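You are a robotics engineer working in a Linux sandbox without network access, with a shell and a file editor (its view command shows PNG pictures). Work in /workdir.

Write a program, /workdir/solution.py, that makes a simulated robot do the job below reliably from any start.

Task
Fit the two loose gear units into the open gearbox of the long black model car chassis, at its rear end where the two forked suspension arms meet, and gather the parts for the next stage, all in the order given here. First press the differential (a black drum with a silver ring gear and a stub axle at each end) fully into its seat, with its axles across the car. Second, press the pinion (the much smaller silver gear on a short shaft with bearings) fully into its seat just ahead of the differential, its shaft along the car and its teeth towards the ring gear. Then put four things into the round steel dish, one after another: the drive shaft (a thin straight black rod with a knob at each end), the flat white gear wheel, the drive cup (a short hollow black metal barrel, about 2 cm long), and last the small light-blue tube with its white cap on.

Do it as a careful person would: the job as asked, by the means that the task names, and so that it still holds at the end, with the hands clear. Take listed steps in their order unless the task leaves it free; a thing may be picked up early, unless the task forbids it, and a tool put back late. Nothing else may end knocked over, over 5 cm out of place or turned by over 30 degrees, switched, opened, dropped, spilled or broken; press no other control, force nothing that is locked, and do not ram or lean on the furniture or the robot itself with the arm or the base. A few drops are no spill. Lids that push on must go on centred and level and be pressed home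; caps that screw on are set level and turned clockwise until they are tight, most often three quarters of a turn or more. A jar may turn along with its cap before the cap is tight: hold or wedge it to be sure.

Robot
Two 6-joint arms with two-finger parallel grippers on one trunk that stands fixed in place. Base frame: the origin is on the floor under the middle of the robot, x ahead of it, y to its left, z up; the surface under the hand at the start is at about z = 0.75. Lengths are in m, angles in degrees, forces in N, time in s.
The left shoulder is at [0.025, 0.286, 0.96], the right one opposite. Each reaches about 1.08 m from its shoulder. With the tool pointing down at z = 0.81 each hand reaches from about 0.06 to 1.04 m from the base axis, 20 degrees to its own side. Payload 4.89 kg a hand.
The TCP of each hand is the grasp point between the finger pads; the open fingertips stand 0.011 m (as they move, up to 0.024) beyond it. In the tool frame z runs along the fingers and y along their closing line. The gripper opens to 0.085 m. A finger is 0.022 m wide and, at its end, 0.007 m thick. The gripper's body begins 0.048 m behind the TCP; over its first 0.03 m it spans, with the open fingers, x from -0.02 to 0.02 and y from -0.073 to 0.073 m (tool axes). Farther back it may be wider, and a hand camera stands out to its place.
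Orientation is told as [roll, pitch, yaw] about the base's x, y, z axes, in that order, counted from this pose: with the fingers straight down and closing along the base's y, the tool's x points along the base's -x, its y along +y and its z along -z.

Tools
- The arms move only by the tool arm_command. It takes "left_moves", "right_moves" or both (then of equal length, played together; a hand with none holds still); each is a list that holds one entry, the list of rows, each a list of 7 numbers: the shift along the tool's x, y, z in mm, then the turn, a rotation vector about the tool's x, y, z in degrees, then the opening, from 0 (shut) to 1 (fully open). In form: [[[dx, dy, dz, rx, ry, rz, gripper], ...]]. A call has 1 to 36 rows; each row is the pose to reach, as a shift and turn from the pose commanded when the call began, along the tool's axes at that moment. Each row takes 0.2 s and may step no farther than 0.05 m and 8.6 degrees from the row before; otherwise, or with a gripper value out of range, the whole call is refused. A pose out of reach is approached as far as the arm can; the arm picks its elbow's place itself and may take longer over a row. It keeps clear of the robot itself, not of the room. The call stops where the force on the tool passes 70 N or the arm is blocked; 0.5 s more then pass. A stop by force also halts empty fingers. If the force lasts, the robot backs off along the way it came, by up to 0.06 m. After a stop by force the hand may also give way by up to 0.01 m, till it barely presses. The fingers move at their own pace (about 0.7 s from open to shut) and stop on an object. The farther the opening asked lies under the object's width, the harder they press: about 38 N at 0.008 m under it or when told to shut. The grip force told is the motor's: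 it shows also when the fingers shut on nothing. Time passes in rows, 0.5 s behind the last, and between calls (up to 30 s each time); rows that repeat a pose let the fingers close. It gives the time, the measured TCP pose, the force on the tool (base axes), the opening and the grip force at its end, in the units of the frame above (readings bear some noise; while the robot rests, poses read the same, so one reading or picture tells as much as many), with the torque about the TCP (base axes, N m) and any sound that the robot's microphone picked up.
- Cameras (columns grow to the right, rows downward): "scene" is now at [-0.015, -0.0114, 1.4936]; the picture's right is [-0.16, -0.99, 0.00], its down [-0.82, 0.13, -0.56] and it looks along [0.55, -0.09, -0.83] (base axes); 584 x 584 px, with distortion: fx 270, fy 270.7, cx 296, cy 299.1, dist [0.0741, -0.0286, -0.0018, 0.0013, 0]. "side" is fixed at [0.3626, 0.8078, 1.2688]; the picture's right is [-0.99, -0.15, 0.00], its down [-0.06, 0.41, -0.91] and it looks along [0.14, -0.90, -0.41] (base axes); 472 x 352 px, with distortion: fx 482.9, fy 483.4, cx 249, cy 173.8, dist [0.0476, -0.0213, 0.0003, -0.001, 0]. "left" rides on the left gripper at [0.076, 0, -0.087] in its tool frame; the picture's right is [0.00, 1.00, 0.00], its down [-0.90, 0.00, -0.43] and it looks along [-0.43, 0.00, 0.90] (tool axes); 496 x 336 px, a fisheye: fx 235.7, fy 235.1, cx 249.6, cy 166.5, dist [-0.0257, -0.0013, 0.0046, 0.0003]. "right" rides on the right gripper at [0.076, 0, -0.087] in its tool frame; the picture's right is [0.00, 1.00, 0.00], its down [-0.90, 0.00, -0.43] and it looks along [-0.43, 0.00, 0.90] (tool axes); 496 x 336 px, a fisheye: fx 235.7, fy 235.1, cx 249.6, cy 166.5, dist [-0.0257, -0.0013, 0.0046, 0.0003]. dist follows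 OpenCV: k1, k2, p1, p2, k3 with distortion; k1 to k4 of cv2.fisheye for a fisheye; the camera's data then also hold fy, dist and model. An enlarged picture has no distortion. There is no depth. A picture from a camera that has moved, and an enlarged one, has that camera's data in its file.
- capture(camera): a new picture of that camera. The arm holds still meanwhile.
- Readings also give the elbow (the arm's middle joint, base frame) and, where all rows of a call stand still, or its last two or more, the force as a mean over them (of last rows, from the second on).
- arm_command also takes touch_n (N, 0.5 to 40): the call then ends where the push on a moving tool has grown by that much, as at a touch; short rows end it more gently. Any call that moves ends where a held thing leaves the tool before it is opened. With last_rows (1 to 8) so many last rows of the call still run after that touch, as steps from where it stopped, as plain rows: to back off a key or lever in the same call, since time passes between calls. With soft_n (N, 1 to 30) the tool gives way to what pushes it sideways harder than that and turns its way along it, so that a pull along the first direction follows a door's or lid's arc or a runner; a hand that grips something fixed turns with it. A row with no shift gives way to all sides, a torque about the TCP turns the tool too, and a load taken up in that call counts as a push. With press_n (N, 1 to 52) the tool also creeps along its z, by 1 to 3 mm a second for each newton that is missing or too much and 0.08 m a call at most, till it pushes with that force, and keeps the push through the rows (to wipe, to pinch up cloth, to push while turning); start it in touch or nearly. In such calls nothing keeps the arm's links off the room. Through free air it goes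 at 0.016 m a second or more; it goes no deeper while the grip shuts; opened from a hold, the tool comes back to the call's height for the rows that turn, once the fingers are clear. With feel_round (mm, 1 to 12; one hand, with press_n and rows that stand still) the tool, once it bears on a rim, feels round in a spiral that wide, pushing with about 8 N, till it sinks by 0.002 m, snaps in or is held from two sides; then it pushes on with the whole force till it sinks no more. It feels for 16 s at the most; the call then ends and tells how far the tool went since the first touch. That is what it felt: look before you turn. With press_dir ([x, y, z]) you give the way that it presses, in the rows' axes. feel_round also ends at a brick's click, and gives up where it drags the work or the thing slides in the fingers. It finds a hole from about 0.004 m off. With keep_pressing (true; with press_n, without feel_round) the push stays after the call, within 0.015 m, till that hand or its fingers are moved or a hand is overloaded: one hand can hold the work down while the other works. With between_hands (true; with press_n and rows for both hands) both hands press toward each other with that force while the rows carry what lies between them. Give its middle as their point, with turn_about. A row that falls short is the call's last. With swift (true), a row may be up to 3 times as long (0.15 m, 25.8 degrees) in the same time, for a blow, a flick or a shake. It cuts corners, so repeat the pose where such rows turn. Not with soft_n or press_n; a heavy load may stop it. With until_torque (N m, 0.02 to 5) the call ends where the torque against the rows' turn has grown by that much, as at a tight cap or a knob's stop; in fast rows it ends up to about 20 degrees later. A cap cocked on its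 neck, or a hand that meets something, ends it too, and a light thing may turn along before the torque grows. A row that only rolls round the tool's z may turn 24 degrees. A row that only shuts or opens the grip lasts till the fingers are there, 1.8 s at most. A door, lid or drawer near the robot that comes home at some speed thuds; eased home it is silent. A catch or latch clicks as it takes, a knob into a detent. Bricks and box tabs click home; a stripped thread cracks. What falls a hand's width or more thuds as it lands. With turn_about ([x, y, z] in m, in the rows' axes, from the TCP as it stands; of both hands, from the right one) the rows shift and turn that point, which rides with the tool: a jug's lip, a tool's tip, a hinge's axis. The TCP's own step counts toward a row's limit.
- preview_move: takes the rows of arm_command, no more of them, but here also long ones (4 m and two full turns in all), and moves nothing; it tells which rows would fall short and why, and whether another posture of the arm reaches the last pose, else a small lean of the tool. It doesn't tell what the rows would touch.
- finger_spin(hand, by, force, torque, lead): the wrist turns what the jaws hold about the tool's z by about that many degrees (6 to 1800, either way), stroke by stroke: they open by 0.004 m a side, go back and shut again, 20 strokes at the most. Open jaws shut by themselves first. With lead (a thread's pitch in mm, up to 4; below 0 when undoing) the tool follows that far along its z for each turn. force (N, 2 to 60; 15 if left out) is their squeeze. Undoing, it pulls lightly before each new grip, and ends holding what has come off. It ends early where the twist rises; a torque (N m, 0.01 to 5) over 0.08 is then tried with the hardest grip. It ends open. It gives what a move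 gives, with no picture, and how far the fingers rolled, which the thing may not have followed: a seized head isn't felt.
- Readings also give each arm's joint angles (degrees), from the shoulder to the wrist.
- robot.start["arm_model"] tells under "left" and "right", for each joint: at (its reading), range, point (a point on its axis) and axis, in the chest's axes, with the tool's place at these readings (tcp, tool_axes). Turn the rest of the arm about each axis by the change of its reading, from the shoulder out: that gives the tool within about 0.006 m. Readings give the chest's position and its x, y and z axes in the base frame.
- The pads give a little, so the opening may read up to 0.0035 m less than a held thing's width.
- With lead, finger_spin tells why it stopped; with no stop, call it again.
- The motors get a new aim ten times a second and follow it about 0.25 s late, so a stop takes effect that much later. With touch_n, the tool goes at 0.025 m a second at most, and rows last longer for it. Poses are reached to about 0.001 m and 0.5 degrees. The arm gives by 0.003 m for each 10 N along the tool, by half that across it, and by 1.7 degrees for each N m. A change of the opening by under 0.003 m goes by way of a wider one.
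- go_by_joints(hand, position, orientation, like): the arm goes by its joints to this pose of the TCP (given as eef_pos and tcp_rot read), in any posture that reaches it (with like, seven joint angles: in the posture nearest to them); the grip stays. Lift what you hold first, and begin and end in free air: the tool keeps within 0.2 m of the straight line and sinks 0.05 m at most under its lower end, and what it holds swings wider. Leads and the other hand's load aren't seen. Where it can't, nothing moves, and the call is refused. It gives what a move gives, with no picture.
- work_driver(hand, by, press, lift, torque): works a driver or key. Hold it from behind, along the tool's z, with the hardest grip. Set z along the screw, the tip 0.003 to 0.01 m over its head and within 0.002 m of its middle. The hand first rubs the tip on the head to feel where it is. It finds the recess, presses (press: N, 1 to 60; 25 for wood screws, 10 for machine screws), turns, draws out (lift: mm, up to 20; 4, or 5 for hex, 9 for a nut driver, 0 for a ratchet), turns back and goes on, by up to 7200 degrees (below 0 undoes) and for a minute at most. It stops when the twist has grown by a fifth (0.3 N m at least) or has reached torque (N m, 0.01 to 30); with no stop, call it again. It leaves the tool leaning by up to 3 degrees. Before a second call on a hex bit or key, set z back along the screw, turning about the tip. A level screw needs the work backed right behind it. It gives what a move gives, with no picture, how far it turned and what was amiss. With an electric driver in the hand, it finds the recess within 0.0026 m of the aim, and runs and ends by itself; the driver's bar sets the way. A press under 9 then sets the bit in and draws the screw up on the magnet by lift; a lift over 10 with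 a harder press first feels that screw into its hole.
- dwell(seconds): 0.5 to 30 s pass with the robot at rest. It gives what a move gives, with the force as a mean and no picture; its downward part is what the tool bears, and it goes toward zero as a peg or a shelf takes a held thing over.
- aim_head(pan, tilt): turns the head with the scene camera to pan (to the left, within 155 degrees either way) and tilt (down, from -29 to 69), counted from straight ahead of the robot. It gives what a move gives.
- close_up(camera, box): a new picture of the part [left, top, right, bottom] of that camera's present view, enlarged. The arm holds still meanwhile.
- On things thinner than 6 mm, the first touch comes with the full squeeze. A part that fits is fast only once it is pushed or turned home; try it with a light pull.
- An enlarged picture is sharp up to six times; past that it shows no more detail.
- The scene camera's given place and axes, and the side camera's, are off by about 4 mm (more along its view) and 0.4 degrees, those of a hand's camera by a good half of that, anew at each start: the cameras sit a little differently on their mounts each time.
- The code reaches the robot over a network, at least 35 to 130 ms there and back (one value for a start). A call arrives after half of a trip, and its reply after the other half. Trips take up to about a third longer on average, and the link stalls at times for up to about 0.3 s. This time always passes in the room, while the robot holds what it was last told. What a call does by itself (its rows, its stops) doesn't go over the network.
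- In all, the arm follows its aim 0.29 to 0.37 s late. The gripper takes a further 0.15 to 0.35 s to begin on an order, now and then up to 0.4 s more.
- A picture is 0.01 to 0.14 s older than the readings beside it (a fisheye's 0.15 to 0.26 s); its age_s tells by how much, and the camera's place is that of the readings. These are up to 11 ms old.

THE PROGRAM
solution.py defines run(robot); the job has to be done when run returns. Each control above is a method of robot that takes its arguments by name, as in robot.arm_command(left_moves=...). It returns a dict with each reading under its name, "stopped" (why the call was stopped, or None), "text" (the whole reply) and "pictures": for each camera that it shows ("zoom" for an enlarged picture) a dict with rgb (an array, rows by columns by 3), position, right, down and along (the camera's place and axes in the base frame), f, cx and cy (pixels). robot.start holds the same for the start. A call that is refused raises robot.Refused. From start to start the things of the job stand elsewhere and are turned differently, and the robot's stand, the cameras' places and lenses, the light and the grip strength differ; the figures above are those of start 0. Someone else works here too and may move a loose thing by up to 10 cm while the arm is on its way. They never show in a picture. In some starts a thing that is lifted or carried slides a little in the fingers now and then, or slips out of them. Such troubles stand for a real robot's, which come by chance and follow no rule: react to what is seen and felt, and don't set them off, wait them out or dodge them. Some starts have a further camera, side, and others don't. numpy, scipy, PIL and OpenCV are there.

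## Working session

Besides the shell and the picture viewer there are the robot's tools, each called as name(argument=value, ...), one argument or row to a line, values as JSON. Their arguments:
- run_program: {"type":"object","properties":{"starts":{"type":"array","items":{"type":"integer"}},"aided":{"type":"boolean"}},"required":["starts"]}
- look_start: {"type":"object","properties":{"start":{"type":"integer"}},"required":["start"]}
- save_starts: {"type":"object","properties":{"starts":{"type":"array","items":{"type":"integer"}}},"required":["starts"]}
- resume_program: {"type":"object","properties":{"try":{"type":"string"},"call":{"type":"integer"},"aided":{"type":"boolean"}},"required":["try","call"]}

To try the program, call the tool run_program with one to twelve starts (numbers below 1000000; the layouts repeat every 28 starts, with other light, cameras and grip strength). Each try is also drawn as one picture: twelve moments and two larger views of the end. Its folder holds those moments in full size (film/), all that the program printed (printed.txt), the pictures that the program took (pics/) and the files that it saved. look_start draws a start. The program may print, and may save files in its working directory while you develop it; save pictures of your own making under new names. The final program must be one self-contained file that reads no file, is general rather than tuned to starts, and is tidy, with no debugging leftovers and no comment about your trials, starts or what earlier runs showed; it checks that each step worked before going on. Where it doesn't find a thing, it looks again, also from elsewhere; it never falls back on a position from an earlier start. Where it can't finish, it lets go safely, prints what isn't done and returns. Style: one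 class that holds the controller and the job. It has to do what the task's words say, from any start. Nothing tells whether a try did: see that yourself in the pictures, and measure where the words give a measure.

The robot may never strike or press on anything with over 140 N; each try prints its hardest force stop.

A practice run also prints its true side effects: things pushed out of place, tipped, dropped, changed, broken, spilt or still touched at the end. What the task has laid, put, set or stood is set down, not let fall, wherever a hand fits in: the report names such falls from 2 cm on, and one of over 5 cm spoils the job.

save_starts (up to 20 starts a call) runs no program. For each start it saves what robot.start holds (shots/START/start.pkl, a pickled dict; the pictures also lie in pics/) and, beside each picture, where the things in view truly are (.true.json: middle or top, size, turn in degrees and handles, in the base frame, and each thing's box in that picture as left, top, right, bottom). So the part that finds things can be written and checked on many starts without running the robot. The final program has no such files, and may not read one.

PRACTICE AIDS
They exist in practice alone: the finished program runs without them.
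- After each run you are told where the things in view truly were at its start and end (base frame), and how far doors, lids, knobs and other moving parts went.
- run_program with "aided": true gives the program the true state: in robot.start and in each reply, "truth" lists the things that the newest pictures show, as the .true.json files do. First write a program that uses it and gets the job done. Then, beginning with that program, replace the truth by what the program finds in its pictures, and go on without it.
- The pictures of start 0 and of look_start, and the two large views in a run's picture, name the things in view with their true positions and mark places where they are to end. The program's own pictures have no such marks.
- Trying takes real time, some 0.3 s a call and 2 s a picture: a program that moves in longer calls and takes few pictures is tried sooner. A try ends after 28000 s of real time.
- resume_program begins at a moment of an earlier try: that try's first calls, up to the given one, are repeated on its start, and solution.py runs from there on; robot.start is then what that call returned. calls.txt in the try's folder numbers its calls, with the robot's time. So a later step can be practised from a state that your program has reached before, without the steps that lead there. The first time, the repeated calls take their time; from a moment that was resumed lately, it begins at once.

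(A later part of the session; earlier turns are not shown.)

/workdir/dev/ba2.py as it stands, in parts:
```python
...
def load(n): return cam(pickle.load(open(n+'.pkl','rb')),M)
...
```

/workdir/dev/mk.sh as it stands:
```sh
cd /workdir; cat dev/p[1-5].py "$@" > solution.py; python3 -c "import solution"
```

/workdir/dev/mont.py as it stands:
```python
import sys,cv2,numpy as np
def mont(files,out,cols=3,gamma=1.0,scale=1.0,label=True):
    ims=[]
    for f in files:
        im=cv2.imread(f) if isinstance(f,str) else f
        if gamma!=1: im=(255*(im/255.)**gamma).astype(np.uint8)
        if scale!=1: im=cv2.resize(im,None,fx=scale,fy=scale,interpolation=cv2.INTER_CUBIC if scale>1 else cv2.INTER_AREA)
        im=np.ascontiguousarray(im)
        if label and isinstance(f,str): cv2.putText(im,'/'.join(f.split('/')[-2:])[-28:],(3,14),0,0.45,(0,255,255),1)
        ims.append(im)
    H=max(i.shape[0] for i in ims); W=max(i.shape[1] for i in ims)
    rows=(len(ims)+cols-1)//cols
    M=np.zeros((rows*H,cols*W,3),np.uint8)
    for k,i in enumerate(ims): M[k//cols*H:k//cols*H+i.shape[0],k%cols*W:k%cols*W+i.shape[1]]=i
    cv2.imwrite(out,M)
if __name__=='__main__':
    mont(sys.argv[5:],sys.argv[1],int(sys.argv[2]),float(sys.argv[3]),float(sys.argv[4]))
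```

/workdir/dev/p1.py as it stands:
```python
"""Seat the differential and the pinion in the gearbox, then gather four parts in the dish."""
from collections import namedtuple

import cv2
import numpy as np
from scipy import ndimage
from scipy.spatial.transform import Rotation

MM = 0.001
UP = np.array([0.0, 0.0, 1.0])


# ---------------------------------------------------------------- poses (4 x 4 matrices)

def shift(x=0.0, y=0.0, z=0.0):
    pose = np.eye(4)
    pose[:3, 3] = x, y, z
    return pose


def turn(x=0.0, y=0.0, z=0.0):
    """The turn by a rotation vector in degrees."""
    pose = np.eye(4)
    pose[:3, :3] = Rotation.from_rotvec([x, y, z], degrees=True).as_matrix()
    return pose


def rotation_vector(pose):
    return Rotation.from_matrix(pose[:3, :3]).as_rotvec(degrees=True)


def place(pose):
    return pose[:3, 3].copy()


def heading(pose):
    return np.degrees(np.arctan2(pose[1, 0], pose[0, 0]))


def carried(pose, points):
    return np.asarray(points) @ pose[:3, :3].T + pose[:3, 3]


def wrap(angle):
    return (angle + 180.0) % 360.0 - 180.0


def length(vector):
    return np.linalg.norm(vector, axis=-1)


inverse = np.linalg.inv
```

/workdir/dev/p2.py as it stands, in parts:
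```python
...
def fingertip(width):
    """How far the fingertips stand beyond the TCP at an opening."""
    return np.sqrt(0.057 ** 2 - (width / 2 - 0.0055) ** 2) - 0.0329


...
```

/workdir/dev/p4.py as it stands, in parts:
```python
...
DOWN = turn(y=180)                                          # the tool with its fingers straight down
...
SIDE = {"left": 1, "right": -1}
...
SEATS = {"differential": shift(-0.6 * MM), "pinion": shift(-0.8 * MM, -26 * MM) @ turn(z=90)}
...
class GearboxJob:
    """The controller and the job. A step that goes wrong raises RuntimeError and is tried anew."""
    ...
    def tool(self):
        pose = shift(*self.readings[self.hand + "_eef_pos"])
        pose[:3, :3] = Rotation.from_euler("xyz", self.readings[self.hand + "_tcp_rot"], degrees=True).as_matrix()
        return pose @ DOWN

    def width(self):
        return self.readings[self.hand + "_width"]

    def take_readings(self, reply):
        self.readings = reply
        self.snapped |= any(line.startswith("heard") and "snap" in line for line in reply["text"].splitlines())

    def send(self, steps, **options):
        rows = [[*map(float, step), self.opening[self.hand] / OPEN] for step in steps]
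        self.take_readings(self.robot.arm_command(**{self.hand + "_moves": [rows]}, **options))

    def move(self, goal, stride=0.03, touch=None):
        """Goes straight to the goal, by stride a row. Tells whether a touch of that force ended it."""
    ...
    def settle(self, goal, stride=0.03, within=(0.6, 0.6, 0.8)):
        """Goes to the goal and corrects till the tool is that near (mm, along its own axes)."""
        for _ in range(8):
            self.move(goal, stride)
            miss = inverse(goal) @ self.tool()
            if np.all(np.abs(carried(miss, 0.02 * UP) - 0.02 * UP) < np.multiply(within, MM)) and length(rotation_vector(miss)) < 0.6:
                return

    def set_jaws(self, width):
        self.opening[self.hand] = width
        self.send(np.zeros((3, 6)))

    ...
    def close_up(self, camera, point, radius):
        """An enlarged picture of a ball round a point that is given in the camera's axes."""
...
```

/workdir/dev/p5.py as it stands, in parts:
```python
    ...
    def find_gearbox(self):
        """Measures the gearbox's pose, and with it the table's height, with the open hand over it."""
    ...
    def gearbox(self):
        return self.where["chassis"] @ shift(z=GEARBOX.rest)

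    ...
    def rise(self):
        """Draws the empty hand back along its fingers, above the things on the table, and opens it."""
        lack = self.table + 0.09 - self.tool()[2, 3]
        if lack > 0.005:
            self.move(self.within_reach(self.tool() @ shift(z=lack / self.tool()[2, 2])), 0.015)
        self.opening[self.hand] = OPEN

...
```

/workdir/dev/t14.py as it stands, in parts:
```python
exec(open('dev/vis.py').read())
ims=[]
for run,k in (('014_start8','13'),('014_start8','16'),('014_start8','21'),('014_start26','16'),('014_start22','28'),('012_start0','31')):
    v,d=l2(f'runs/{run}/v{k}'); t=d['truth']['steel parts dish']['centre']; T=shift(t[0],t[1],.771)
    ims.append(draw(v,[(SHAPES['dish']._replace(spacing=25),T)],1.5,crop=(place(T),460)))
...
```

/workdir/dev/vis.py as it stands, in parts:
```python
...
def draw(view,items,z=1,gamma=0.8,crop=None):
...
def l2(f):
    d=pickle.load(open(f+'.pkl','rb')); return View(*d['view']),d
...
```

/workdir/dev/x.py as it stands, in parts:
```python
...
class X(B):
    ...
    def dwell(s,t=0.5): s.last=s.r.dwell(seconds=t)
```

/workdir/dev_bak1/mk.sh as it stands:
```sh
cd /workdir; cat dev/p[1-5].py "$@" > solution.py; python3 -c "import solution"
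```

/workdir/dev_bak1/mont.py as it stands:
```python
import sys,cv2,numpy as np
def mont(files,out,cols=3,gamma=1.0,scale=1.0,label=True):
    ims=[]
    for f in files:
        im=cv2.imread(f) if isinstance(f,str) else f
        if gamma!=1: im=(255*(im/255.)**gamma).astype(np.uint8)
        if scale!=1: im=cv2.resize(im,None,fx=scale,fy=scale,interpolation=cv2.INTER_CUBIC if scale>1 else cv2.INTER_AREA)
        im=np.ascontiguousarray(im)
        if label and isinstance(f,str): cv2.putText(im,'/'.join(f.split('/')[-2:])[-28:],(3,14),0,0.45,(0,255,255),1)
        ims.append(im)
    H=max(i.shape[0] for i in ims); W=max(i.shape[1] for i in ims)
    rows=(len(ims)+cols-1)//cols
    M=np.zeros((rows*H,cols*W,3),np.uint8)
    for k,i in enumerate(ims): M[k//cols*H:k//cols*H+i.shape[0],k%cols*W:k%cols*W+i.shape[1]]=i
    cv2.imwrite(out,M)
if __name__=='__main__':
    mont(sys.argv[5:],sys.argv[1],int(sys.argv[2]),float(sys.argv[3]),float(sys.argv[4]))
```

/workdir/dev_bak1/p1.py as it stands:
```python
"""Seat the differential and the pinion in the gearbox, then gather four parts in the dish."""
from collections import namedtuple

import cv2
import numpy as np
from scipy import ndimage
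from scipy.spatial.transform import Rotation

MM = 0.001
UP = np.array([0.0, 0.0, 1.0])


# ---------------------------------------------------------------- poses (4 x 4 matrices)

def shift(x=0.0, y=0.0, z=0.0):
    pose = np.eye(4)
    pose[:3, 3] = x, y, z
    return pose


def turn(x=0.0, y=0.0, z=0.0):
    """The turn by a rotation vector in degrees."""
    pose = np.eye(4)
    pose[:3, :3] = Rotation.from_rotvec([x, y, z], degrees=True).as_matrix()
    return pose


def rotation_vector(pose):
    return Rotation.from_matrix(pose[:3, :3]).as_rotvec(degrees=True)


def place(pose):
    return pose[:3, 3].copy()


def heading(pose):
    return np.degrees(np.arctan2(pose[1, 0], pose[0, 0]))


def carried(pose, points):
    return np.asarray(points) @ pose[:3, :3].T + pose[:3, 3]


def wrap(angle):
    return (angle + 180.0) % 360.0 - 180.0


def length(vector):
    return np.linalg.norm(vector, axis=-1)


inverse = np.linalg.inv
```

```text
truly, parts that move: pinion shaft turns from 0 (shut) to 360 (open) degrees: -0 at the start, -0 to -0 on the way, 0 at the end; parts scale tare button slides from 0 (shut) to 2 (open) mm: -0 at the start, -0 to -0 on the way, -0 at the end; tester knob turns from 0 (shut) to 135 (open) degrees: 45 at the start, 45 to 45 on the way, 45 at the end; tester switch slides from 0 (shut) to 10 (open) mm: 0 at the start, 0 to 0 on the way, 0 at the end; shock absorber rod slides from 0 (shut) to 11 (open) mm: -0 at the start, -0 to -0 on the way, -0 at the end; left suspension arm turns from 0 (shut) to 22 (open) degrees: -0 at the start, -0 to -0 on the way, -0 at the end; right suspension arm turns from 0 (shut) to 22 (open) degrees: -0 at the start, -0 to -0 on the way, -0 at the end; crown gear turns from 0 (shut) to 360 (open) degrees: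 -0 at the start, -0 to 23.3 on the way, 23.3 at the end

start 13: the program ran to its end; ended at 375 s after 200 calls; force stops 0; side effects: none; picture: runs/016_start13/film.png
truly, at the start (base frame, m): model car chassis middle [0.843, -0.171, 0.766], turned -179.0 degrees; drive shaft middle [0.452, -0.233, 0.753], turned -59.0 degrees; steel parts dish middle [0.411, 0.002, 0.76], turned 46.0 degrees; spur gear middle [0.283, -0.225, 0.752], turned -130.0 degrees; drive cup middle [0.754, 0.132, 0.756], turned 47.0 degrees; thread lock tube middle [0.679, 0.238, 0.756], turned 39.0 degrees; small screwdriver middle [0.585, 0.314, 0.758], turned 7.0 degrees; white cap middle [0.66, 0.261, 0.758], turned 39.0 degrees; 3 mm silver hex key middle [0.562, 0.359, 0.751], turned -10.0 degrees; cocktail stick middle [0.723, 0.242, 0.751], turned -18.0 degrees; art brush middle [0.615, 0.43, 0.755], turned 2.0 degrees; art brush middle [0.6, 0.458, 0.755], turned -1.0 degrees; gearbox cover middle [0.688, -0.182, 0.761], turned 176.0 degrees; 2 mm black hex key middle [0.65, 0.075, 0.751], turned -102.0 degrees; crown gear middle [0.567, -0.05, 0.765], turned to -0.0 degrees (shut 0.0, open 360.0); differential middle [0.564, -0.05, 0.764], turned 180.0 degrees
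truly, at the end (base frame, m): model car chassis middle [0.843, -0.171, 0.766], turned -179.0 degrees; drive shaft middle [0.411, -0.007, 0.758], turned 0.0 degrees; steel parts dish middle [0.411, 0.002, 0.76], turned 46.0 degrees; spur gear middle [0.411, 0.025, 0.756], turned -53.0 degrees; drive cup middle [0.411, -0.026, 0.76], turned 0.0 degrees; thread lock tube middle [0.41, 0.004, 0.76], turned -92.0 degrees; parts scale tare button middle [0.529, 0.545, 0.769], slid to -0.0 (shut 0.0, open 0.002); model shock absorber middle [0.516, -0.565, 0.757], turned -90.0 degrees; hub carrier middle [0.517, -0.512, 0.766], turned -120.0 degrees; model shock absorber middle [0.516, -0.6, 0.757], turned -90.0 degrees; shock absorber rod middle [0.542, -0.6, 0.757], slid to -0.0 (shut 0.0, open 0.011); hub carrier middle [0.518, -0.464, 0.766], turned -70.0 degrees; tester knob middle [0.62, -0.545, 0.782], turned to 45.0 degrees (shut 0.0, open 135.0); instruction sheet middle [0.335, 0.7, 0.75], its own corners [[0.223, 0.763, 0.75], [0.238, 0.615, 0.75], [0.447, 0.637, 0.75], [0.432, 0.784, 0.75]], 100% lying open; parts scale middle [0.615, 0.6, 0.759], turned -90.0 degrees; servo tester middle [0.631, -0.545, 0.763], turned -90.0 degrees
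truly, parts that move: crown gear turns from 0 (shut) to 360 (open) degrees: -0 at the start, -0 to 3 on the way, 3 at the end; parts scale tare button slides from 0 (shut) to 2 (open) mm: -0 at the start, -0 to -0 on the way, -0 at the end; shock absorber rod slides from 0 (shut) to 11 (open) mm: -0 at the start, -0 to -0 on the way, -0 at the end; tester switch slides from 0 (shut) to 10 (open) mm: 0 at the start, 0 to 0 on the way, 0 at the end; tester knob turns from 0 (shut) to 135 (open) degrees: 45 at the start, 45 to 45 on the way, 45 at the end; right suspension arm turns from 0 (shut) to 22 (open) degrees: -0 at the start, -0 to -0 on the way, -0 at the end; left suspension arm turns from 0 (shut) to 22 (open) degrees: -0 at the start, -0 to -0 on the way, -0 at the end; pinion shaft turns from 0 (shut) to 360 (open) degrees: -0 at the start, -0 to -0 on the way, 0 at the end

start 14: the program ran to its end; ended at 365 s after 198 calls; force stops 0; side effects: none; picture: runs/016_start14/film.png
truly, at the start (base frame, m): model car chassis middle [0.893, -0.221, 0.766], turned -179.0 degrees; drive shaft middle [0.423, -0.25, 0.753], turned 35.0 degrees; steel parts dish middle [0.396, -0.037, 0.76], turned -2.0 degrees; spur gear middle [0.346, -0.26, 0.752], turned 179.0 degrees; drive cup middle [0.804, 0.082, 0.756], turned 47.0 degrees; thread lock tube middle [0.729, 0.188, 0.756], turned 39.0 degrees; model rear wing middle [0.74, -0.45, 0.781], turned -6.0 degrees; gearbox cover middle [0.738, -0.232, 0.761], turned 176.0 degrees; small screwdriver middle [0.635, 0.264, 0.758], turned 7.0 degrees; hub carrier middle [0.568, -0.514, 0.766], turned -70.0 degrees; 3 mm silver hex key middle [0.612, 0.309, 0.751], turned -10.0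 degrees; nine volt battery middle [0.719, -0.579, 0.778], turned -90.0 degrees; crown gear middle [0.617, -0.1, 0.765], turned to -0.0 degrees (shut 0.0, open 360.0); differential middle [0.614, -0.1, 0.764], turned 180.0 degrees; tester switch middle [0.64, -0.59, 0.78], slid to 0.0 (shut 0.0, open 0.01); tester knob middle [0.67, -0.595, 0.782], turned to 45.0 degrees (shut 0.0, open 135.0)
truly, at the end (base frame, m): model car chassis middle [0.893, -0.221, 0.766], turned -179.0 degrees; drive shaft middle [0.395, -0.047, 0.757], turned 0.0 degrees; steel parts dish middle [0.396, -0.037, 0.76], turned -2.0 degrees; spur gear middle [0.395, -0.013, 0.756], turned -86.0 degrees; drive cup middle [0.396, -0.064, 0.76], turned 0.0 degrees; thread lock tube middle [0.394, -0.034, 0.76], turned -92.0 degrees; instruction sheet middle [0.385, 0.65, 0.75], its own corners [[0.273, 0.713, 0.75], [0.288, 0.565, 0.75], [0.497, 0.587, 0.75], [0.482, 0.734, 0.75]], 100% lying open; hub carrier middle [0.567, -0.562, 0.766], turned -120.0 degrees; hub carrier middle [0.568, -0.514, 0.766], turned -70.0 degrees; model shock absorber middle [0.566, -0.615, 0.757], turned -90.0 degrees; parts scale tare button middle [0.579, 0.495, 0.769], slid to -0.0 (shut 0.0, open 0.002); model shock absorber middle [0.566, -0.65, 0.757], turned -90.0 degrees; shock absorber rod middle [0.592, -0.615, 0.757], slid to -0.0 (shut 0.0, open 0.011); shock absorber rod middle [0.592, -0.65, 0.757], slid to -0.0 (shut 0.0, open 0.011); tester switch middle [0.64, -0.59, 0.78], slid to 0.0 (shut 0.0, open 0.01); tester knob middle [0.67, -0.595, 0.782], turned to 45.0 degrees (shut 0.0, open 135.0)
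truly, parts that move: crown gear turns from 0 (shut) to 360 (open) degrees: -0 at the start, -0 to 4.4 on the way, 1.4 at the end; tester switch slides from 0 (shut) to 10 (open) mm: 0 at the start, 0 to 0 on the way, 0 at the end; tester knob turns from 0 (shut) to 135 (open) degrees: 45 at the start, 45 to 45 on the way, 45 at the end; parts scale tare button slides from 0 (shut) to 2 (open) mm: -0 at the start, -0 to -0 on the way, -0 at the end; shock absorber rod slides from 0 (shut) to 11 (open) mm: -0 at the start, -0 to -0 on the way, -0 at the end; right suspension arm turns from 0 (shut) to 22 (open) degrees: -0 at the start, -0 to -0 on the way, -0 at the end; left suspension arm turns from 0 (shut) to 22 (open) degrees: -0 at the start, -0 to -0 on the way, -0 at the end; pinion shaft turns from 0 (shut) to 360 (open) degrees: -0 at the start, -0.1 to -0 on the way, -0.1 at the end
```

```bash
cd /workdir; for s in 9 10; do echo == $s; grep -v 'settle\|set_jaws\|find_gearbox\|let_go' runs/016_start$s/log.txt | awk -v a=$([ $s = 9 ] && echo 42 || echo 118) -v b=$([ $s = 9 ] && echo 150 || echo 300) '$1>a && $1<b' | cut -c1-150 | sed 's/  */ /g'; done
```

```text
== 9
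 51.4 ! [ 602.7 -150.1 814.3] F [0.6, 0.0, 0.2] w 0.0 ['stopped in row 7 (right hand): the held thing left the tool; the commanded pose is now t
 51.4 EXC stopped in row 7 (right hand): the held thing left the tool; the commanded pose is now the measured one
 51.4 recover right
 55.0 seat differential right
 59.5 search [892.5 -84.6 781.6] h0.6 p0.0 [1.0, 0.47]
 62.3 fit [893. -84.9 781.4] h0.6 p0.0 d [ 0.5 -0.3 -0.2] 1.00
 62.3 find differential right
 68.1 look v09 find truth [0.611, -0.148, 0.764] -174.0 24
 68.1 search [ 610.5 -148.5 763.5] h5.7 p17.3 [0.85, 0.37]
 68.1 pick differential 0 right
 72.0 look v10 pick truth [0.611, -0.148, 0.764] -174.0 24
 72.0 fit [ 610.9 -148.2 763.6] h5.7 p17.3 d [0.4 0.3 0.1] 0.84
 82.2 insert differential right
 89.4 look v11 insert truth [0.893, -0.084, 0.806] -179.0 22 believed [893.1 -84.3 806.2] h0.6 p0.1
 89.4 fit [892.6 -84.8 781.4] h0.6 p0.0 d [-0.4 0.1 0. ] 1.00
 89.4 fit [-6.6 -0. 19.7] h-179.9 p2.0 d [ 0.7 -0. -1. ] 0.63
 89.4 fit [-6.7 -0. 19.8] h-179.9 p2.2 d [ 0.6 -0. -0.9] 0.66
 89.4 fit [-6.7 -0. 19.9] h-180.0 p1.7 d [ 0.6 -0. -0.8] 0.62
 104.3 ! [884.2 -84.5 806.1] F [-0.5, -0.4, -0.3] w 0.0238 ['touch']
 108.7 press differential right
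 119.3 ! [883.1 -85.1 817.4] F [0.6, 1.2, 1.3] w 0.0 ['touch']
 121.5 EXC the differential didn't snap in
 121.5 recover right
 121.5 seat differential right
 124.0 search [892.7 -84.5 781.7] h0.7 p0.0 [1.0, 0.56]
 126.8 fit [892.8 -84.6 781.6] h0.7 p0.0 d [ 0. -0. -0.1] 1.00
 126.8 find differential right
 130.8 look v14 find truth [0.893, -0.085, 0.782] -179.0 25
 130.8 search [914.2 -63.1 763.8] h-166.9 p17.3 [0.38, 0.33]
 132.5 look v15 find truth [0.893, -0.085, 0.782] -179.0 25
 132.5 search [972.9 10.5 763.8] h13.5 p17.3 [0.26, 0.26]
 132.5 EXC the differential is not where it was expected
 132.5 recover right
 132.5 seat differential right
 132.5 spot differential right
== 10
 124.9 insert pinion left
 129.7 ! [777.9 8.4 829.4] F [-0.2, -0.8, -0.5] w 0.0002 ['stopped in row 14 (left hand): the held thing left the tool; the commanded pose is no
 129.7 EXC stopped in row 14 (left hand): the held thing left the tool; the commanded pose is now the measured one
 129.7 recover left
 133.1 seat pinion left
 138.5 search [842.6 14.9 781.5] h0.7 p0.0 [1.0, 0.5]
 141.3 fit [842.7 14.9 781. ] h0.6 p0.0 d [ 0.2 0. -0.5] 1.00
 141.3 find pinion left
 145.6 look v14 find truth [0.739, -0.034, 0.756] 2.0 109
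 145.6 search [779.8 13.6 754.8] h-4.3 p0.0 [0.15]
 147.0 look v15 find truth [0.739, -0.034, 0.756] 2.0 109
 147.0 search [758.2 129.2 754.8] h-60.3 p0.0 [0.41, 0.41]
 147.0 EXC the pinion is not where it was expected
 147.0 recover left
 147.0 seat pinion left
 147.0 spot pinion left
 153.8 search [725.6 -39.3 754.8] h91.0 p0.0 [0.7, 0.41]
 153.8 search [ 531.7 -603.7 754.8] h-175.5 p0.0 [0.58, 0.53]
 168.4 search [842.5 15. 781.4] h0.7 p0.0 [1.0, 0.49]
 171.2 fit [842.6 14.9 781.5] h0.7 p0.0 d [ 0.1 -0.1 0.1] 1.00
 171.2 find pinion left
 175.9 look v18 find truth [0.739, -0.034, 0.756] 2.0 109
 175.9 search [738.5 -33.9 755.4] h92.7 p0.0 [0.79, 0.79]
 175.9 pick pinion 0.0 left
 181.8 look v19 pick truth [0.739, -0.034, 0.756] 2.0 109
 181.8 fit [739. -33.9 755.3] h91.9 p0.0 d [ 0.5 0.1 -0.1] 0.93
 191.4 insert pinion left
 196.6 look v20 insert truth [0.842, 0.005, 0.809] 1.0 120 believed [841.5 5. 808. ] h90.7 p0.1
 196.6 fit [842.2 15.3 781.5] h0.7 p0.0 d [-0.3 0.4 -0. ] 0.33
 196.6 EXC the chassis has moved
 196.6 recover left
 205.0 set_down left
 207.4 ! [739.2 -39.6 780. ] F [-0.3, 0.2, -0.4] w 0.0113 ['touch']
 213.2 seat pinion left
 213.2 spot chassis left
 219.7 search [822.1 12.3 749.8] h0.7 p0.0 [0.64, 0.36]
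 229.2 search [836.6 16.1 781.6] h1.5 p0.0 [1.0, 0.51]
 232.2 fit [836.7 15.8 781.1] h1.6 p0.0 d [ 0.1 -0.3 -0.5] 1.00
 232.2 find pinion left
 236.7 look v23 find truth [0.736, -0.033, 0.756] 93.0 90
 236.7 search [735.6 -33.4 755. ] h92.5 p0.0 [0.78, 0.56]
 236.7 pick pinion 0.0 left
 242.6 look v24 pick truth [0.736, -0.033, 0.756] 93.0 90
 242.6 fit [735.9 -33.1 754.9] h92.1 p0.0 d [ 0.3 0.3 -0.1] 0.94
 252.4 insert pinion left
 257.5 look v25 insert truth [0.837, 0.005, 0.808] 161.0 90 believed [836.7 5.4 807.2] h91.6 p0.0
 257.5 fit [834.2 16.6 781.2] h1.9 p0.0 d [-2.5 0.8 0.1] 1.00
 257.5 fit [-6.4 -0.2 21.3] h179.8 p-0.1 d [ 0. -0.2 -0.5] 0.76
 257.5 fit [-6.4 -0.2 21.3] h179.8 p-0.1 d [ 0. -0.2 -0.5] 0.76
 257.5 fit [-6.4 -0.2 21.3] h179.8 p-0.1 d [ 0. -0.2 -0.5] 0.76
 272.7 ! [834.2 -16.2 806.3] F [0.5, 0.3, 0.8] w 0.0112 ['touch']
 277.0 press pinion left
 287.5 ! [835.1 -16.1 811.1] F [0.2, 0.0, 0.8] w 0.0001 ['touch']
 289.6 EXC the pinion didn't snap in
 289.6 recover left
 290.9 seat pinion left
 296.1 search [833.9 16.5 781.3] h2.1 p0.0 [1.0, 0.61]
 298.9 fit [834.1 16.3 781.4] h2.1 p0.0 d [ 0.3 -0.2 0.1] 1.00
 298.9 find pinion left
```

```bash
cd /workdir; grep ' 289\.\| 287\.' runs/016_start10/calls.txt;  grep ' 121\.\| 119\.' runs/016_start9/calls.txt
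cat > dev/mkres.py <<'E'
# prints a snippet that restores the job's memory from a v-file
import sys,pickle,numpy as np
d=pickle.load(open(sys.argv[1]+'.pkl','rb'))
import glob,os
M={}
for f in sorted(glob.glob(os.path.dirname(sys.argv[1])+'/v*.pkl')):
    e=pickle.load(open(f,'rb'))
    if e['mount'] is not None: M[e['hand']]=e['mount'].tolist()
    M.update({k:v.tolist() for k,v in e.get('mounts',{}).items()})
print(f'''
def restore(J,robot):
    J.hand={d['hand']!r}; J.table={float(d['table'])}
    J.mount={{k:np.array(v) for k,v in {M!r}.items()}}
    J.where={{k:np.array(v) for k,v in { {k:v.tolist() for k,v in d['where'].items()}!r}.items()}}
    for c in ('scene','left','right'): robot.start.setdefault('pictures',{{}})[c]=robot.capture(camera=c)['pictures'][c]
    J.take_readings(robot.dwell(seconds=.5))
''')
E
python3 dev/mkres.py runs/016_start10/v25 > /tmp/res.py
cat > dev/e_roll.py <<'E'

def run(robot):
    J=GearboxJob(robot); restore(J,robot); log=open('log.txt','w')
    name=NAME
    def T(tag):
        o=robot.capture(camera=J.hand); t={x['name']:x for x in o['truth']}
        u=t.get({'pinion':'pinion in its bearings'}.get(name,name),{}); c=t.get('model car chassis',{})
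        print(tag,np.round(carried(inverse(J.gearbox()),carried(J.tool(),fingertip(0)*UP))*1000,1),J.readings[J.hand+'_wrist_force'],u.get('centre'),u.get('yaw'),u.get('tilt'),c.get('centre'),'SNAP'*J.snapped,J.readings['stopped'],file=log,flush=True)
    J.set_jaws(0)
    top=J.gearbox()@(shift(0,-.028,.0058) if name=='pinion' else shift(-.0185,0,.006)@turn(z=90*SIDE[J.hand]*-1))@DOWN@shift(z=-fingertip(0))
    J.move(top@shift(z=-.025)); T('start')
    for k in range(5):
        J.settle(top@shift(-.008,0,-.003),.005,(1,1,1))
        J.move(top@shift(-.008,0,.004),.0005,touch=3); T('touch')
        J.send([[0,0,0,0,0,0]]*3+[[x,0,0,0,0,0] for x in np.arange(.5,16.1,.5)],press_n=8); T('rolled')
        J.move(J.tool()@shift(z=-.005),.003); T('up')
        if J.snapped: break
E
echo "NAME='pinion'" > /tmp/n.py; sh dev/mk.sh /tmp/res.py /tmp/n.py dev/e_roll.py
```

```text
176 287.5 s arm_command
177 289.6 s arm_command
74 119.3 s arm_command
75 121.5 s arm_command
```

resume_program(
  try="016_start10",
  call=177,
  aided=true,
)

```text
start 10: the program ran to its end; ended at 375 s after 43 calls; force stops 0; side effects: pinion bearings tipped; chassis is still touched; picture: runs/017_start10/film.png
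truly, at the start (base frame, m): model car chassis middle [0.843, -0.171, 0.766], turned -179.0 degrees; drive shaft middle [0.433, -0.164, 0.753], turned -172.0 degrees; steel parts dish middle [0.444, 0.025, 0.76], turned 40.0 degrees; spur gear middle [0.403, -0.237, 0.752], turned -141.0 degrees; drive cup middle [0.754, 0.132, 0.756], turned 47.0 degrees; thread lock tube middle [0.679, 0.238, 0.756], turned 39.0 degrees; white cap middle [0.66, 0.261, 0.758], turned 39.0 degrees; gearbox cover middle [0.688, -0.182, 0.761], turned 176.0 degrees; small screwdriver middle [0.585, 0.314, 0.758], turned 7.0 degrees; 3 mm silver hex key middle [0.562, 0.359, 0.751], turned -10.0 degrees; model rear wing middle [0.69, -0.4, 0.781], turned -6.0 degrees; crown gear middle [0.567, -0.05, 0.765], turned to -0.0 degrees (shut 0.0, open 360.0); differential middle [0.564, -0.05, 0.764], turned 180.0 degrees; art brush middle [0.615, 0.43, 0.755], turned 2.0 degrees; grease pot lid middle [0.75, 0.47, 0.779], turned -80.0 degrees; 2 mm black hex key middle [0.65, 0.075, 0.751], turned -102.0 degrees
truly, at the end (base frame, m): model car chassis middle [0.812, -0.171, 0.766], turned -166.0 degrees; drive shaft middle [0.433, -0.164, 0.753], turned -172.0 degrees; steel parts dish middle [0.444, 0.025, 0.76], turned 40.0 degrees; spur gear middle [0.403, -0.237, 0.752], turned -141.0 degrees; drive cup middle [0.754, 0.132, 0.756], turned 47.0 degrees; thread lock tube middle [0.679, 0.238, 0.756], turned 39.0 degrees; left suspension arm middle [0.813, 0.024, 0.777], turned to -0.0 degrees (shut 0.0, open 22.0); pinion in its bearings middle [0.775, -0.016, 0.782], turned -76.0 degrees; pinion shaft middle [0.775, -0.015, 0.782], turned to -0.1 degrees (shut 0.0, open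 360.0); crown gear middle [0.773, 0.011, 0.782], turned to -3.1 degrees (shut 0.0, open 360.0); differential middle [0.77, 0.011, 0.782], turned -167.0 degrees; right suspension arm middle [0.72, 0.003, 0.779], turned to -0.0 degrees (shut 0.0, open 22.0); black screw middle [0.703, -0.003, 0.752], turned 130.0 degrees; black screw middle [0.7, -0.017, 0.752], turned 176.0 degrees; black screw middle [0.689, -0.04, 0.752], turned 166.0 degrees; black screw middle [0.687, -0.069, 0.752], turned -169.0 degrees
truly, parts that move: crown gear turns from 0 (shut) to 360 (open) degrees: -0 at the start, -3.1 to -0 on the way, -3.1 at the end; parts scale tare button slides from 0 (shut) to 2 (open) mm: -0 at the start, -0 to -0 on the way, -0 at the end; shock absorber rod slides from 0 (shut) to 11 (open) mm: -0 at the start, -0 to -0 on the way, -0 at the end; tester switch slides from 0 (shut) to 10 (open) mm: 0 at the start, 0 to 0 on the way, 0 at the end; tester knob turns from 0 (shut) to 135 (open) degrees: 45 at the start, 45 to 45 on the way, 45 at the end; right suspension arm turns from 0 (shut) to 22 (open) degrees: -0 at the start, -0 to -0 on the way, -0 at the end; left suspension arm turns from 0 (shut) to 22 (open) degrees: -0 at the start, -0 to -0 on the way, -0 at the end; pinion shaft turns from 0 (shut) to 360 (open) degrees: -0 at the start, -0.4 to -0 on the way, -0.1 at the end
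```

```bash
cd /workdir; cut -c1-150 runs/017_start10/log.txt | head -10
```

```text
start [  0.  -28.3  31.1] [0.0, -0.1, 0.3] [0.834, -0.01, 0.782] 92.0 90 [0.839, -0.169, 0.766]  None
touch [  8.  -29.    6.3] [0.4, 0.5, 0.9] [0.834, -0.01, 0.782] 172.0 90 [0.839, -0.169, 0.766]  stopped in row 10 (left hand): the force on the tool 
rolled [ -6.8 -28.4   6.1] [3.9, -0.4, 8.7] [0.828, -0.011, 0.782] 163.0 88 [0.838, -0.169, 0.766]  None
up [ -8.1 -28.5   6.2] [0.3, 0.3, 0.0] None None None [0.838, -0.169, 0.766]  None
touch [  7.9 -28.7   1.8] [0.2, 0.0, 0.1] [0.828, -0.011, 0.782] 93.0 90 [0.838, -0.169, 0.766]  None
rolled [ -6.4 -28.2   0.5] [3.0, 0.6, 8.3] [0.814, -0.011, 0.782] 95.0 90 [0.828, -0.169, 0.766]  None
up [ -7.4 -28.1   0.8] [1.0, 0.9, 0.1] [0.813, -0.011, 0.782] -144.0 90 [0.828, -0.169, 0.766]  None
touch [  8.4 -28.    1.4] [-0.1, 0.0, -0.1] [0.813, -0.011, 0.782] 94.0 90 [0.828, -0.169, 0.766]  None
rolled [ -5.  -27.9   0.3] [2.9, -1.7, 9.3] [0.802, -0.012, 0.782] 86.0 90 [0.825, -0.169, 0.766]  None
up [ -7.2 -28.    0.7] [0.4, 1.1, 1.5] [0.801, -0.012, 0.782] 96.0 90 [0.824, -0.169, 0.766]  None
```

```bash
cd /workdir; cat > dev/t15.py <<'E'
exec(open('dev/vis.py').read())
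ims=[]
P,D='pinion in its bearings','differential'
for run,k,n,z in (('016_start10','11',P,1.6),('016_start10','19',P,1.6),('016_start10','24',P,1.6),('016_start10','25',P,2.2),('016_start9','06',D,1.5),('016_start9','10',D,1.5),('016_start9','11',D,1.5),('016_start10','27',P,1.1)):
    v,d=l2(f'runs/{run}/v{k}'); t=d['truth'][n]
    im=draw(v,[],z,.5,crop=(t['centre'],440)); cv2.putText(im,f"{k} tilt {t['tilt']}",(5,20),0,.6,(0,0,255),2); ims.append(im)
mont(ims,'v/a.png',4)
E
python3 dev/t15.py
```

```text
(no output)
```

View /workdir/v/a.png

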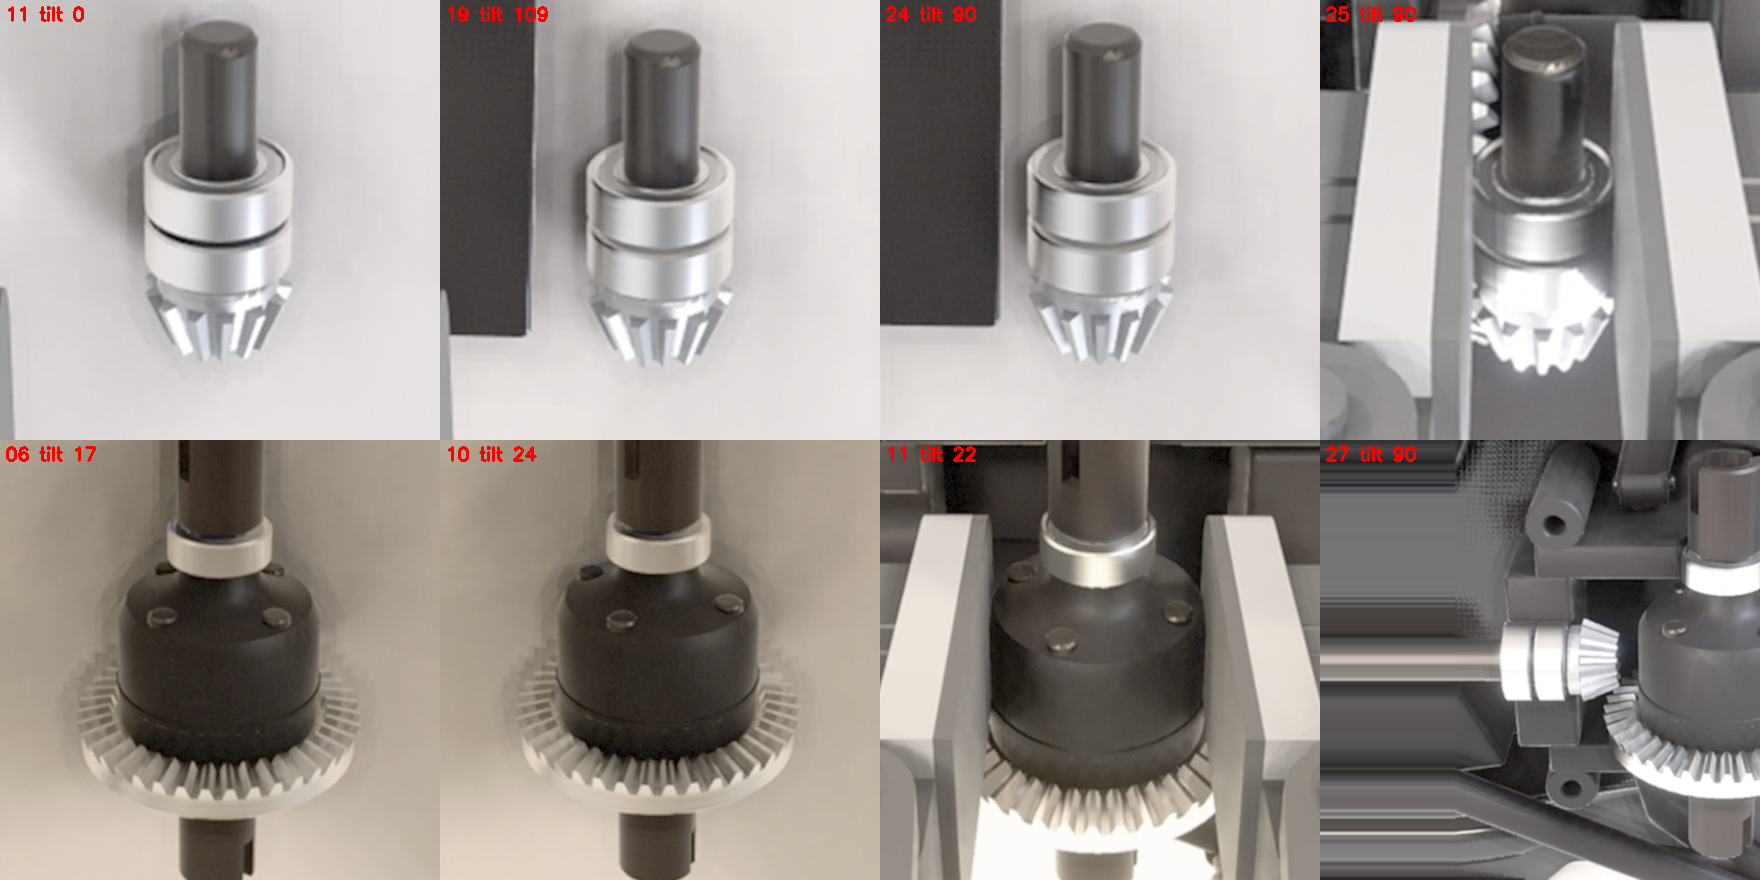

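```bash
cd /workdir; cat > dev/e_roll.py <<'E'

def run(robot):
    J=GearboxJob(robot); restore(J,robot); log=open('log.txt','w')
    name=NAME
    def T(tag):
        o=robot.capture(camera='scene'); t={x['name']:x for x in o['truth']}
        o=robot.close_up(camera=J.hand,box=[150,120,350,320]); t.update({x['name']:x for x in o['truth']})
        u=t.get({'pinion':'pinion in its bearings'}.get(name,name),{}); c=t.get({'pinion':'pinion shaft'}.get(name,'crown gear'),{})
        print(tag,np.round(carried(inverse(J.gearbox()),carried(J.tool(),fingertip(0)*UP))*1000,1),J.readings[J.hand+'_wrist_force'],J.width(),u.get('centre'),u.get('yaw'),u.get('tilt'),c.get('now'),'SNAP'*J.snapped,bool(J.readings['stopped']),file=log,flush=True)
    J.find_gearbox()
    S=J.gearbox()@SEATS[name]
    G=shift(-.0175,0,-.003)@DOWN@shift(z=-fingertip(.006)) if name=='pinion' else shift(.0091,0,.0128)@turn(z=90*-SIDE[J.hand])@DOWN@shift(z=-fingertip(.004))
    at=lambda a,h: shift(z=h)@S@turn(x=a*SIGN)@G
    J.opening[J.hand]=.012
    J.move(at(0,.03))
    for k in range(7):
        J.settle(at(-20,.012),.005)
        J.move(at(-20,0),.001,touch=3); T('down')
        J.set_jaws(0); T('shut')
        for a in (-20,0):
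            J.move(at(a,.004),.002); J.settle(at(a+20,.003),.002); T(f'up{a+20}')
            J.move(at(a+20,-.005),.0005,touch=9); T('pressed')
            if J.snapped: break
        J.set_jaws(.012)
        J.move(J.tool()@shift(z=-.012),.003); T('free')
        if J.snapped: break
    J.rise()
E
echo "NAME='pinion';SIGN=1" > /tmp/n.py; sh dev/mk.sh /tmp/res.py /tmp/n.py dev/e_roll.py
```

```text
(no output)
```

resume_program(
  try="016_start10",
  call=177,
  aided=true,
)

```text
start 10: the program crashed; ended at 326 s after 29 calls; force stops 0; side effects: pinion bearings tipped; pinion shaft is still touched; picture: runs/018_start10/film.png
truly, at the start (base frame, m): model car chassis middle [0.843, -0.171, 0.766], turned -179.0 degrees; drive shaft middle [0.433, -0.164, 0.753], turned -172.0 degrees; steel parts dish middle [0.444, 0.025, 0.76], turned 40.0 degrees; spur gear middle [0.403, -0.237, 0.752], turned -141.0 degrees; drive cup middle [0.754, 0.132, 0.756], turned 47.0 degrees; thread lock tube middle [0.679, 0.238, 0.756], turned 39.0 degrees; white cap middle [0.66, 0.261, 0.758], turned 39.0 degrees; gearbox cover middle [0.688, -0.182, 0.761], turned 176.0 degrees; small screwdriver middle [0.585, 0.314, 0.758], turned 7.0 degrees; 3 mm silver hex key middle [0.562, 0.359, 0.751], turned -10.0 degrees; model rear wing middle [0.69, -0.4, 0.781], turned -6.0 degrees; crown gear middle [0.567, -0.05, 0.765], turned to -0.0 degrees (shut 0.0, open 360.0); differential middle [0.564, -0.05, 0.764], turned 180.0 degrees; art brush middle [0.615, 0.43, 0.755], turned 2.0 degrees; grease pot lid middle [0.75, 0.47, 0.779], turned -80.0 degrees; 2 mm black hex key middle [0.65, 0.075, 0.751], turned -102.0 degrees
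truly, at the end (base frame, m): model car chassis middle [0.838, -0.169, 0.766], turned -177.0 degrees; drive shaft middle [0.433, -0.164, 0.753], turned -172.0 degrees; steel parts dish middle [0.444, 0.025, 0.76], turned 40.0 degrees; spur gear middle [0.403, -0.237, 0.752], turned -141.0 degrees; drive cup middle [0.754, 0.132, 0.756], turned 47.0 degrees; thread lock tube middle [0.679, 0.238, 0.756], turned 39.0 degrees; pinion in its bearings middle [0.832, -0.009, 0.783], turned -1.0 degrees; pinion shaft middle [0.832, -0.008, 0.783], turned to 20.0 degrees (shut 0.0, open 360.0); crown gear middle [0.835, 0.017, 0.782], turned to -3.1 degrees (shut 0.0, open 360.0); left suspension arm middle [0.877, 0.022, 0.777], turned to -0.0 degrees (shut 0.0, open 22.0); right suspension arm middle [0.782, 0.019, 0.779], turned to -0.0 degrees (shut 0.0, open 22.0); black screw middle [0.703, -0.003, 0.752], turned 130.0 degrees; black screw middle [0.7, -0.04, 0.752], turned 176.0 degrees; black screw middle [0.7, -0.017, 0.752], turned 176.0 degrees; black screw middle [0.7, -0.065, 0.752], turned 176.0 degrees; gearbox cover middle [0.688, -0.182, 0.761], turned 176.0 degrees
truly, parts that move: crown gear turns from 0 (shut) to 360 (open) degrees: -0 at the start, -3.1 to -0 on the way, -3.1 at the end; pinion shaft turns from 0 (shut) to 360 (open) degrees: -0.1 at the start, -4.1 to 27.3 on the way, 20 at the end; left suspension arm turns from 0 (shut) to 22 (open) degrees: -0 at the start, -0 to -0 on the way, -0 at the end; right suspension arm turns from 0 (shut) to 22 (open) degrees: -0 at the start, -0 to -0 on the way, -0 at the end
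Traceback (most recent call last):
  File "solution.py", line 825, in run
    J.move(at(a,.004),.002); J.settle(at(a+20,.003),.002); T(f'up{a+20}')
                             ~~~~~~~~^^^^^^^^^^^^^^^^^^^^
  File "solution.py", line 445, in settle
    self.move(goal, stride)
    ~~~~~~~~~^^^^^^^^^^^^^^
  File "solution.py", line 438, in move
    raise RuntimeError("a pose is out of the %s hand's reach" % self.hand)
RuntimeError: a pose is out of the left hand's reach
```

```bash
cd /workdir; cut -c1-150 runs/018_start10/log.txt | sed 's/  */ /g' | head -24; echo ...; grep 'free' runs/018_start10/log.txt | sed 's/  */ /g'
```

```text
down [ -0.7 -43.9 -2.8] [-0.3, 0.9, -0.3] 0.012 [0.834, -0.01, 0.782] 92.0 90 -0.1 False
shut [ -0.8 -43.9 -2.7] [0.9, -0.5, 0.8] 0.0059 [0.833, -0.01, 0.782] -172.0 90 -4.1 False
up0 [ -1. -43.8 -0.2] [-0.2, 0.3, 0.1] 0.0059 [0.834, -0.01, 0.784] 1.0 131 16.7 False
pressed [ -0.8 -44.2 -3.8] [-0.7, 0.8, 7.3] 0.0058 [0.834, -0.01, 0.782] -4.0 123 6.1 False
...
```

```bash
cd /workdir; cat > dev/t16.py <<'E'
exec(open('dev/vis.py').read())
for run in sorted(glob.glob('runs/01[246]_*')):
    o=[]
    for f in sorted(glob.glob(run+'/v*.pkl'))[7:14]:
        d=pickle.load(open(f,'rb')); t=d['truth'].get('differential'); c=d['truth'].get('crown gear',{})
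        if t and abs(t['centre'][2]-.782)<.002: o.append((t['tilt'],c.get('now')))
    print(run[5:],o[:1],end='; ')
E
python3 dev/t16.py; grep -n 'insert diff' -A16 runs/016_start12/log.txt | cut -c1-120 | grep '!\|settle\|look'
```

```text
012_start0 [(0, 0.4)]; 014_start22 [(0, -1.0)]; 014_start26 [(0, -0.1)]; 014_start3 [(0, 1.1)]; 014_start8 [(0, -10.6)]; 016_start1 [(0, 0.5)]; 016_start10 [(0, -3.1)]; 016_start11 [(0, 0.7)]; 016_start12 [(0, 23.3)]; 016_start13 [(0, 3.0)]; 016_start14 [(0, 1.4)]; 016_start2 [(0, 2.1)]; 016_start4 [(0, -1.5)]; 016_start5 [(0, 2.9)]; 016_start6 [(0, 2.9)]; 016_start7 [(0, -1.7)]; 016_start9 [(25, -2.4)]; 31-  57.3   look v07 insert truth [0.892, -0.033, 0.807] -180.0 2 believed [891.8 -32.7 807.3] h0.9 p-0.0
36-  61.6     settle [884.3 -35.1 820.1] h-179.1 p-2.5 w 0.0239 miss [-0.1 -0.1 -0.6]
37-  67.2     settle [884.1 -34.5 809.9] h-179.1 p-2.4 w 0.0239 miss [0.1 0.5 0.6]
38-  70.1     ! [884.1 -34.  806.2] F [0.4, -0.7, -0.3] w 0.0239 ['touch']
43-  78.7     settle [883.2 -34.6 825.6] h-179.1 p0.2 w 0.0001 miss [-0.3  0.4  0.8]
44-  85.6     ! [883.2 -34.3 817.9] F [-0.3, -0.2, 1.5] w 0.0001 ['heard: snap', 'touch']
```

```bash
cd /workdir; cat > dev/e_roll.py <<'E'

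def run(robot):
    J=GearboxJob(robot); restore(J,robot); log=open('log.txt','w')
    name=NAME
    def T(tag):
        o=robot.close_up(camera=J.hand,box=[150,120,350,320]); t={x['name']:x for x in o['truth']}
        u=t.get({'pinion':'pinion in its bearings'}.get(name,name),{}); c=t.get({'pinion':'pinion shaft'}.get(name,'crown gear'),{})
        print(tag,np.round(carried(inverse(J.gearbox()),carried(J.tool(),fingertip(0)*UP))*1000,1),J.readings[J.hand+'_wrist_force'],J.width(),u.get('centre'),u.get('yaw'),u.get('tilt'),c.get('now'),'SNAP'*J.snapped,'stop'*bool(J.readings['stopped']),file=log,flush=True)
    J.find_gearbox()
    S=J.gearbox()@SEATS[name]
    G=(shift(-.0175,0,-.002) if name=='pinion' else shift(-.005,0,.002))@DOWN@shift(z=-fingertip(.006 if name=='pinion' else .024))
    at=lambda h: shift(z=h)@S@G
    w=.012 if name=='pinion' else .03
    J.opening[J.hand]=w
    J.move(at(.03))
    J.settle(at(.012),.005)
    J.move(at(0),.001,touch=3); T('down')
    J.set_jaws(0); T('shut')
    for k in range(16):
        a,h,p=1.2,1.5,3.5
        path=[(a,0),(a,0),(a,h),(a,h),(0,h),(-a,h),(-a,h),(-a,0),(-a,0),(0,-p/2),(0,-p),(0,-p),(0,-p),(0,-p),(0,-p/2),(0,0)]
        J.send([[0,y,-z,0,0,0] for y,z in path]); T('wig')
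        if J.snapped: break
    J.set_jaws(w)
    J.move(J.tool()@shift(z=-.012),.003); T('free')
    J.rise()
E
echo "NAME='pinion';SIGN=1" > /tmp/n.py; sh dev/mk.sh /tmp/res.py /tmp/n.py dev/e_roll.py
```

```text
(no output)
```

resume_program(
  try="016_start10",
  call=177,
  aided=true,
)

```text
start 10: the program ran to its end; ended at 332 s after 28 calls; force stops 0; side effects: none; picture: runs/019_start10/film.png
truly, at the start (base frame, m): model car chassis middle [0.843, -0.171, 0.766], turned -179.0 degrees; drive shaft middle [0.433, -0.164, 0.753], turned -172.0 degrees; steel parts dish middle [0.444, 0.025, 0.76], turned 40.0 degrees; spur gear middle [0.403, -0.237, 0.752], turned -141.0 degrees; drive cup middle [0.754, 0.132, 0.756], turned 47.0 degrees; thread lock tube middle [0.679, 0.238, 0.756], turned 39.0 degrees; white cap middle [0.66, 0.261, 0.758], turned 39.0 degrees; gearbox cover middle [0.688, -0.182, 0.761], turned 176.0 degrees; small screwdriver middle [0.585, 0.314, 0.758], turned 7.0 degrees; 3 mm silver hex key middle [0.562, 0.359, 0.751], turned -10.0 degrees; model rear wing middle [0.69, -0.4, 0.781], turned -6.0 degrees; crown gear middle [0.567, -0.05, 0.765], turned to -0.0 degrees (shut 0.0, open 360.0); differential middle [0.564, -0.05, 0.764], turned 180.0 degrees; art brush middle [0.615, 0.43, 0.755], turned 2.0 degrees; grease pot lid middle [0.75, 0.47, 0.779], turned -80.0 degrees; 2 mm black hex key middle [0.65, 0.075, 0.751], turned -102.0 degrees
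truly, at the end (base frame, m): model car chassis middle [0.839, -0.169, 0.766], turned -178.0 degrees; drive shaft middle [0.433, -0.164, 0.753], turned -172.0 degrees; steel parts dish middle [0.444, 0.025, 0.76], turned 40.0 degrees; spur gear middle [0.403, -0.237, 0.752], turned -141.0 degrees; drive cup middle [0.754, 0.132, 0.756], turned 47.0 degrees; thread lock tube middle [0.679, 0.238, 0.756], turned 39.0 degrees; pinion in its bearings middle [0.834, -0.01, 0.782], turned -178.0 degrees; pinion shaft middle [0.834, -0.009, 0.782], turned to -89.7 degrees (shut 0.0, open 360.0); crown gear middle [0.837, 0.017, 0.782], turned to -2.1 degrees (shut 0.0, open 360.0); left suspension arm middle [0.88, 0.021, 0.777], turned to -0.0 degrees (shut 0.0, open 22.0); right suspension arm middle [0.784, 0.019, 0.779], turned to -0.0 degrees (shut 0.0, open 22.0); black screw middle [0.703, -0.003, 0.752], turned 130.0 degrees; black screw middle [0.7, -0.04, 0.752], turned 176.0 degrees; black screw middle [0.7, -0.017, 0.752], turned 176.0 degrees; black screw middle [0.7, -0.065, 0.752], turned 176.0 degrees; gearbox cover middle [0.688, -0.182, 0.761], turned 176.0 degrees
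truly, parts that move: crown gear turns from 0 (shut) to 360 (open) degrees: -0 at the start, -3.1 to -0 on the way, -2.1 at the end; pinion shaft turns from 0 (shut) to 360 (open) degrees: -0.1 at the start, -89.9 to -0.1 on the way, -89.7 at the end; left suspension arm turns from 0 (shut) to 22 (open) degrees: -0 at the start, -0 to -0 on the way, -0 at the end; right suspension arm turns from 0 (shut) to 22 (open) degrees: -0 at the start, -0 to -0 on the way, -0 at the end
```

```bash
cd /workdir; cut -c1-150 runs/019_start10/log.txt | sed 's/  */ /g' | head -24; python3 dev/mkres.py runs/016_start9/v11 > /tmp/res.py; echo "NAME='differential'" > /tmp/n.py; sh dev/mk.sh /tmp/res.py /tmp/n.py dev/e_roll.py
```

```text
down [ -1. -44.3 -2. ] [0.0, -0.7, 0.0] 0.0119 [0.834, -0.01, 0.782] 92.0 90 -0.1 
shut [ -1.1 -44.6 -2. ] [-0.1, -0.4, 0.1] 0.0054 [0.834, -0.01, 0.782] -170.0 88 -1.9 
wig [ -1.1 -43.5 -2.2] [0.6, -0.7, 0.3] 0.0054 [0.834, -0.009, 0.782] -177.0 53 -37.0 
wig [ -0.5 -44.3 -2. ] [0.9, 0.3, 0.7] 0.0054 [0.834, -0.01, 0.782] -178.0 30 -60.6 
wig [ -0.4 -43.9 -1.7] [0.8, 0.1, 0.8] 0.0054 [0.834, -0.01, 0.782] -178.0 0 -89.9 SNAP 
free [ -1.1 -43.7 10.1] [-0.3, 0.6, -0.4] 0.0121 [0.834, -0.01, 0.782] -178.0 0 -89.7 SNAP 
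```

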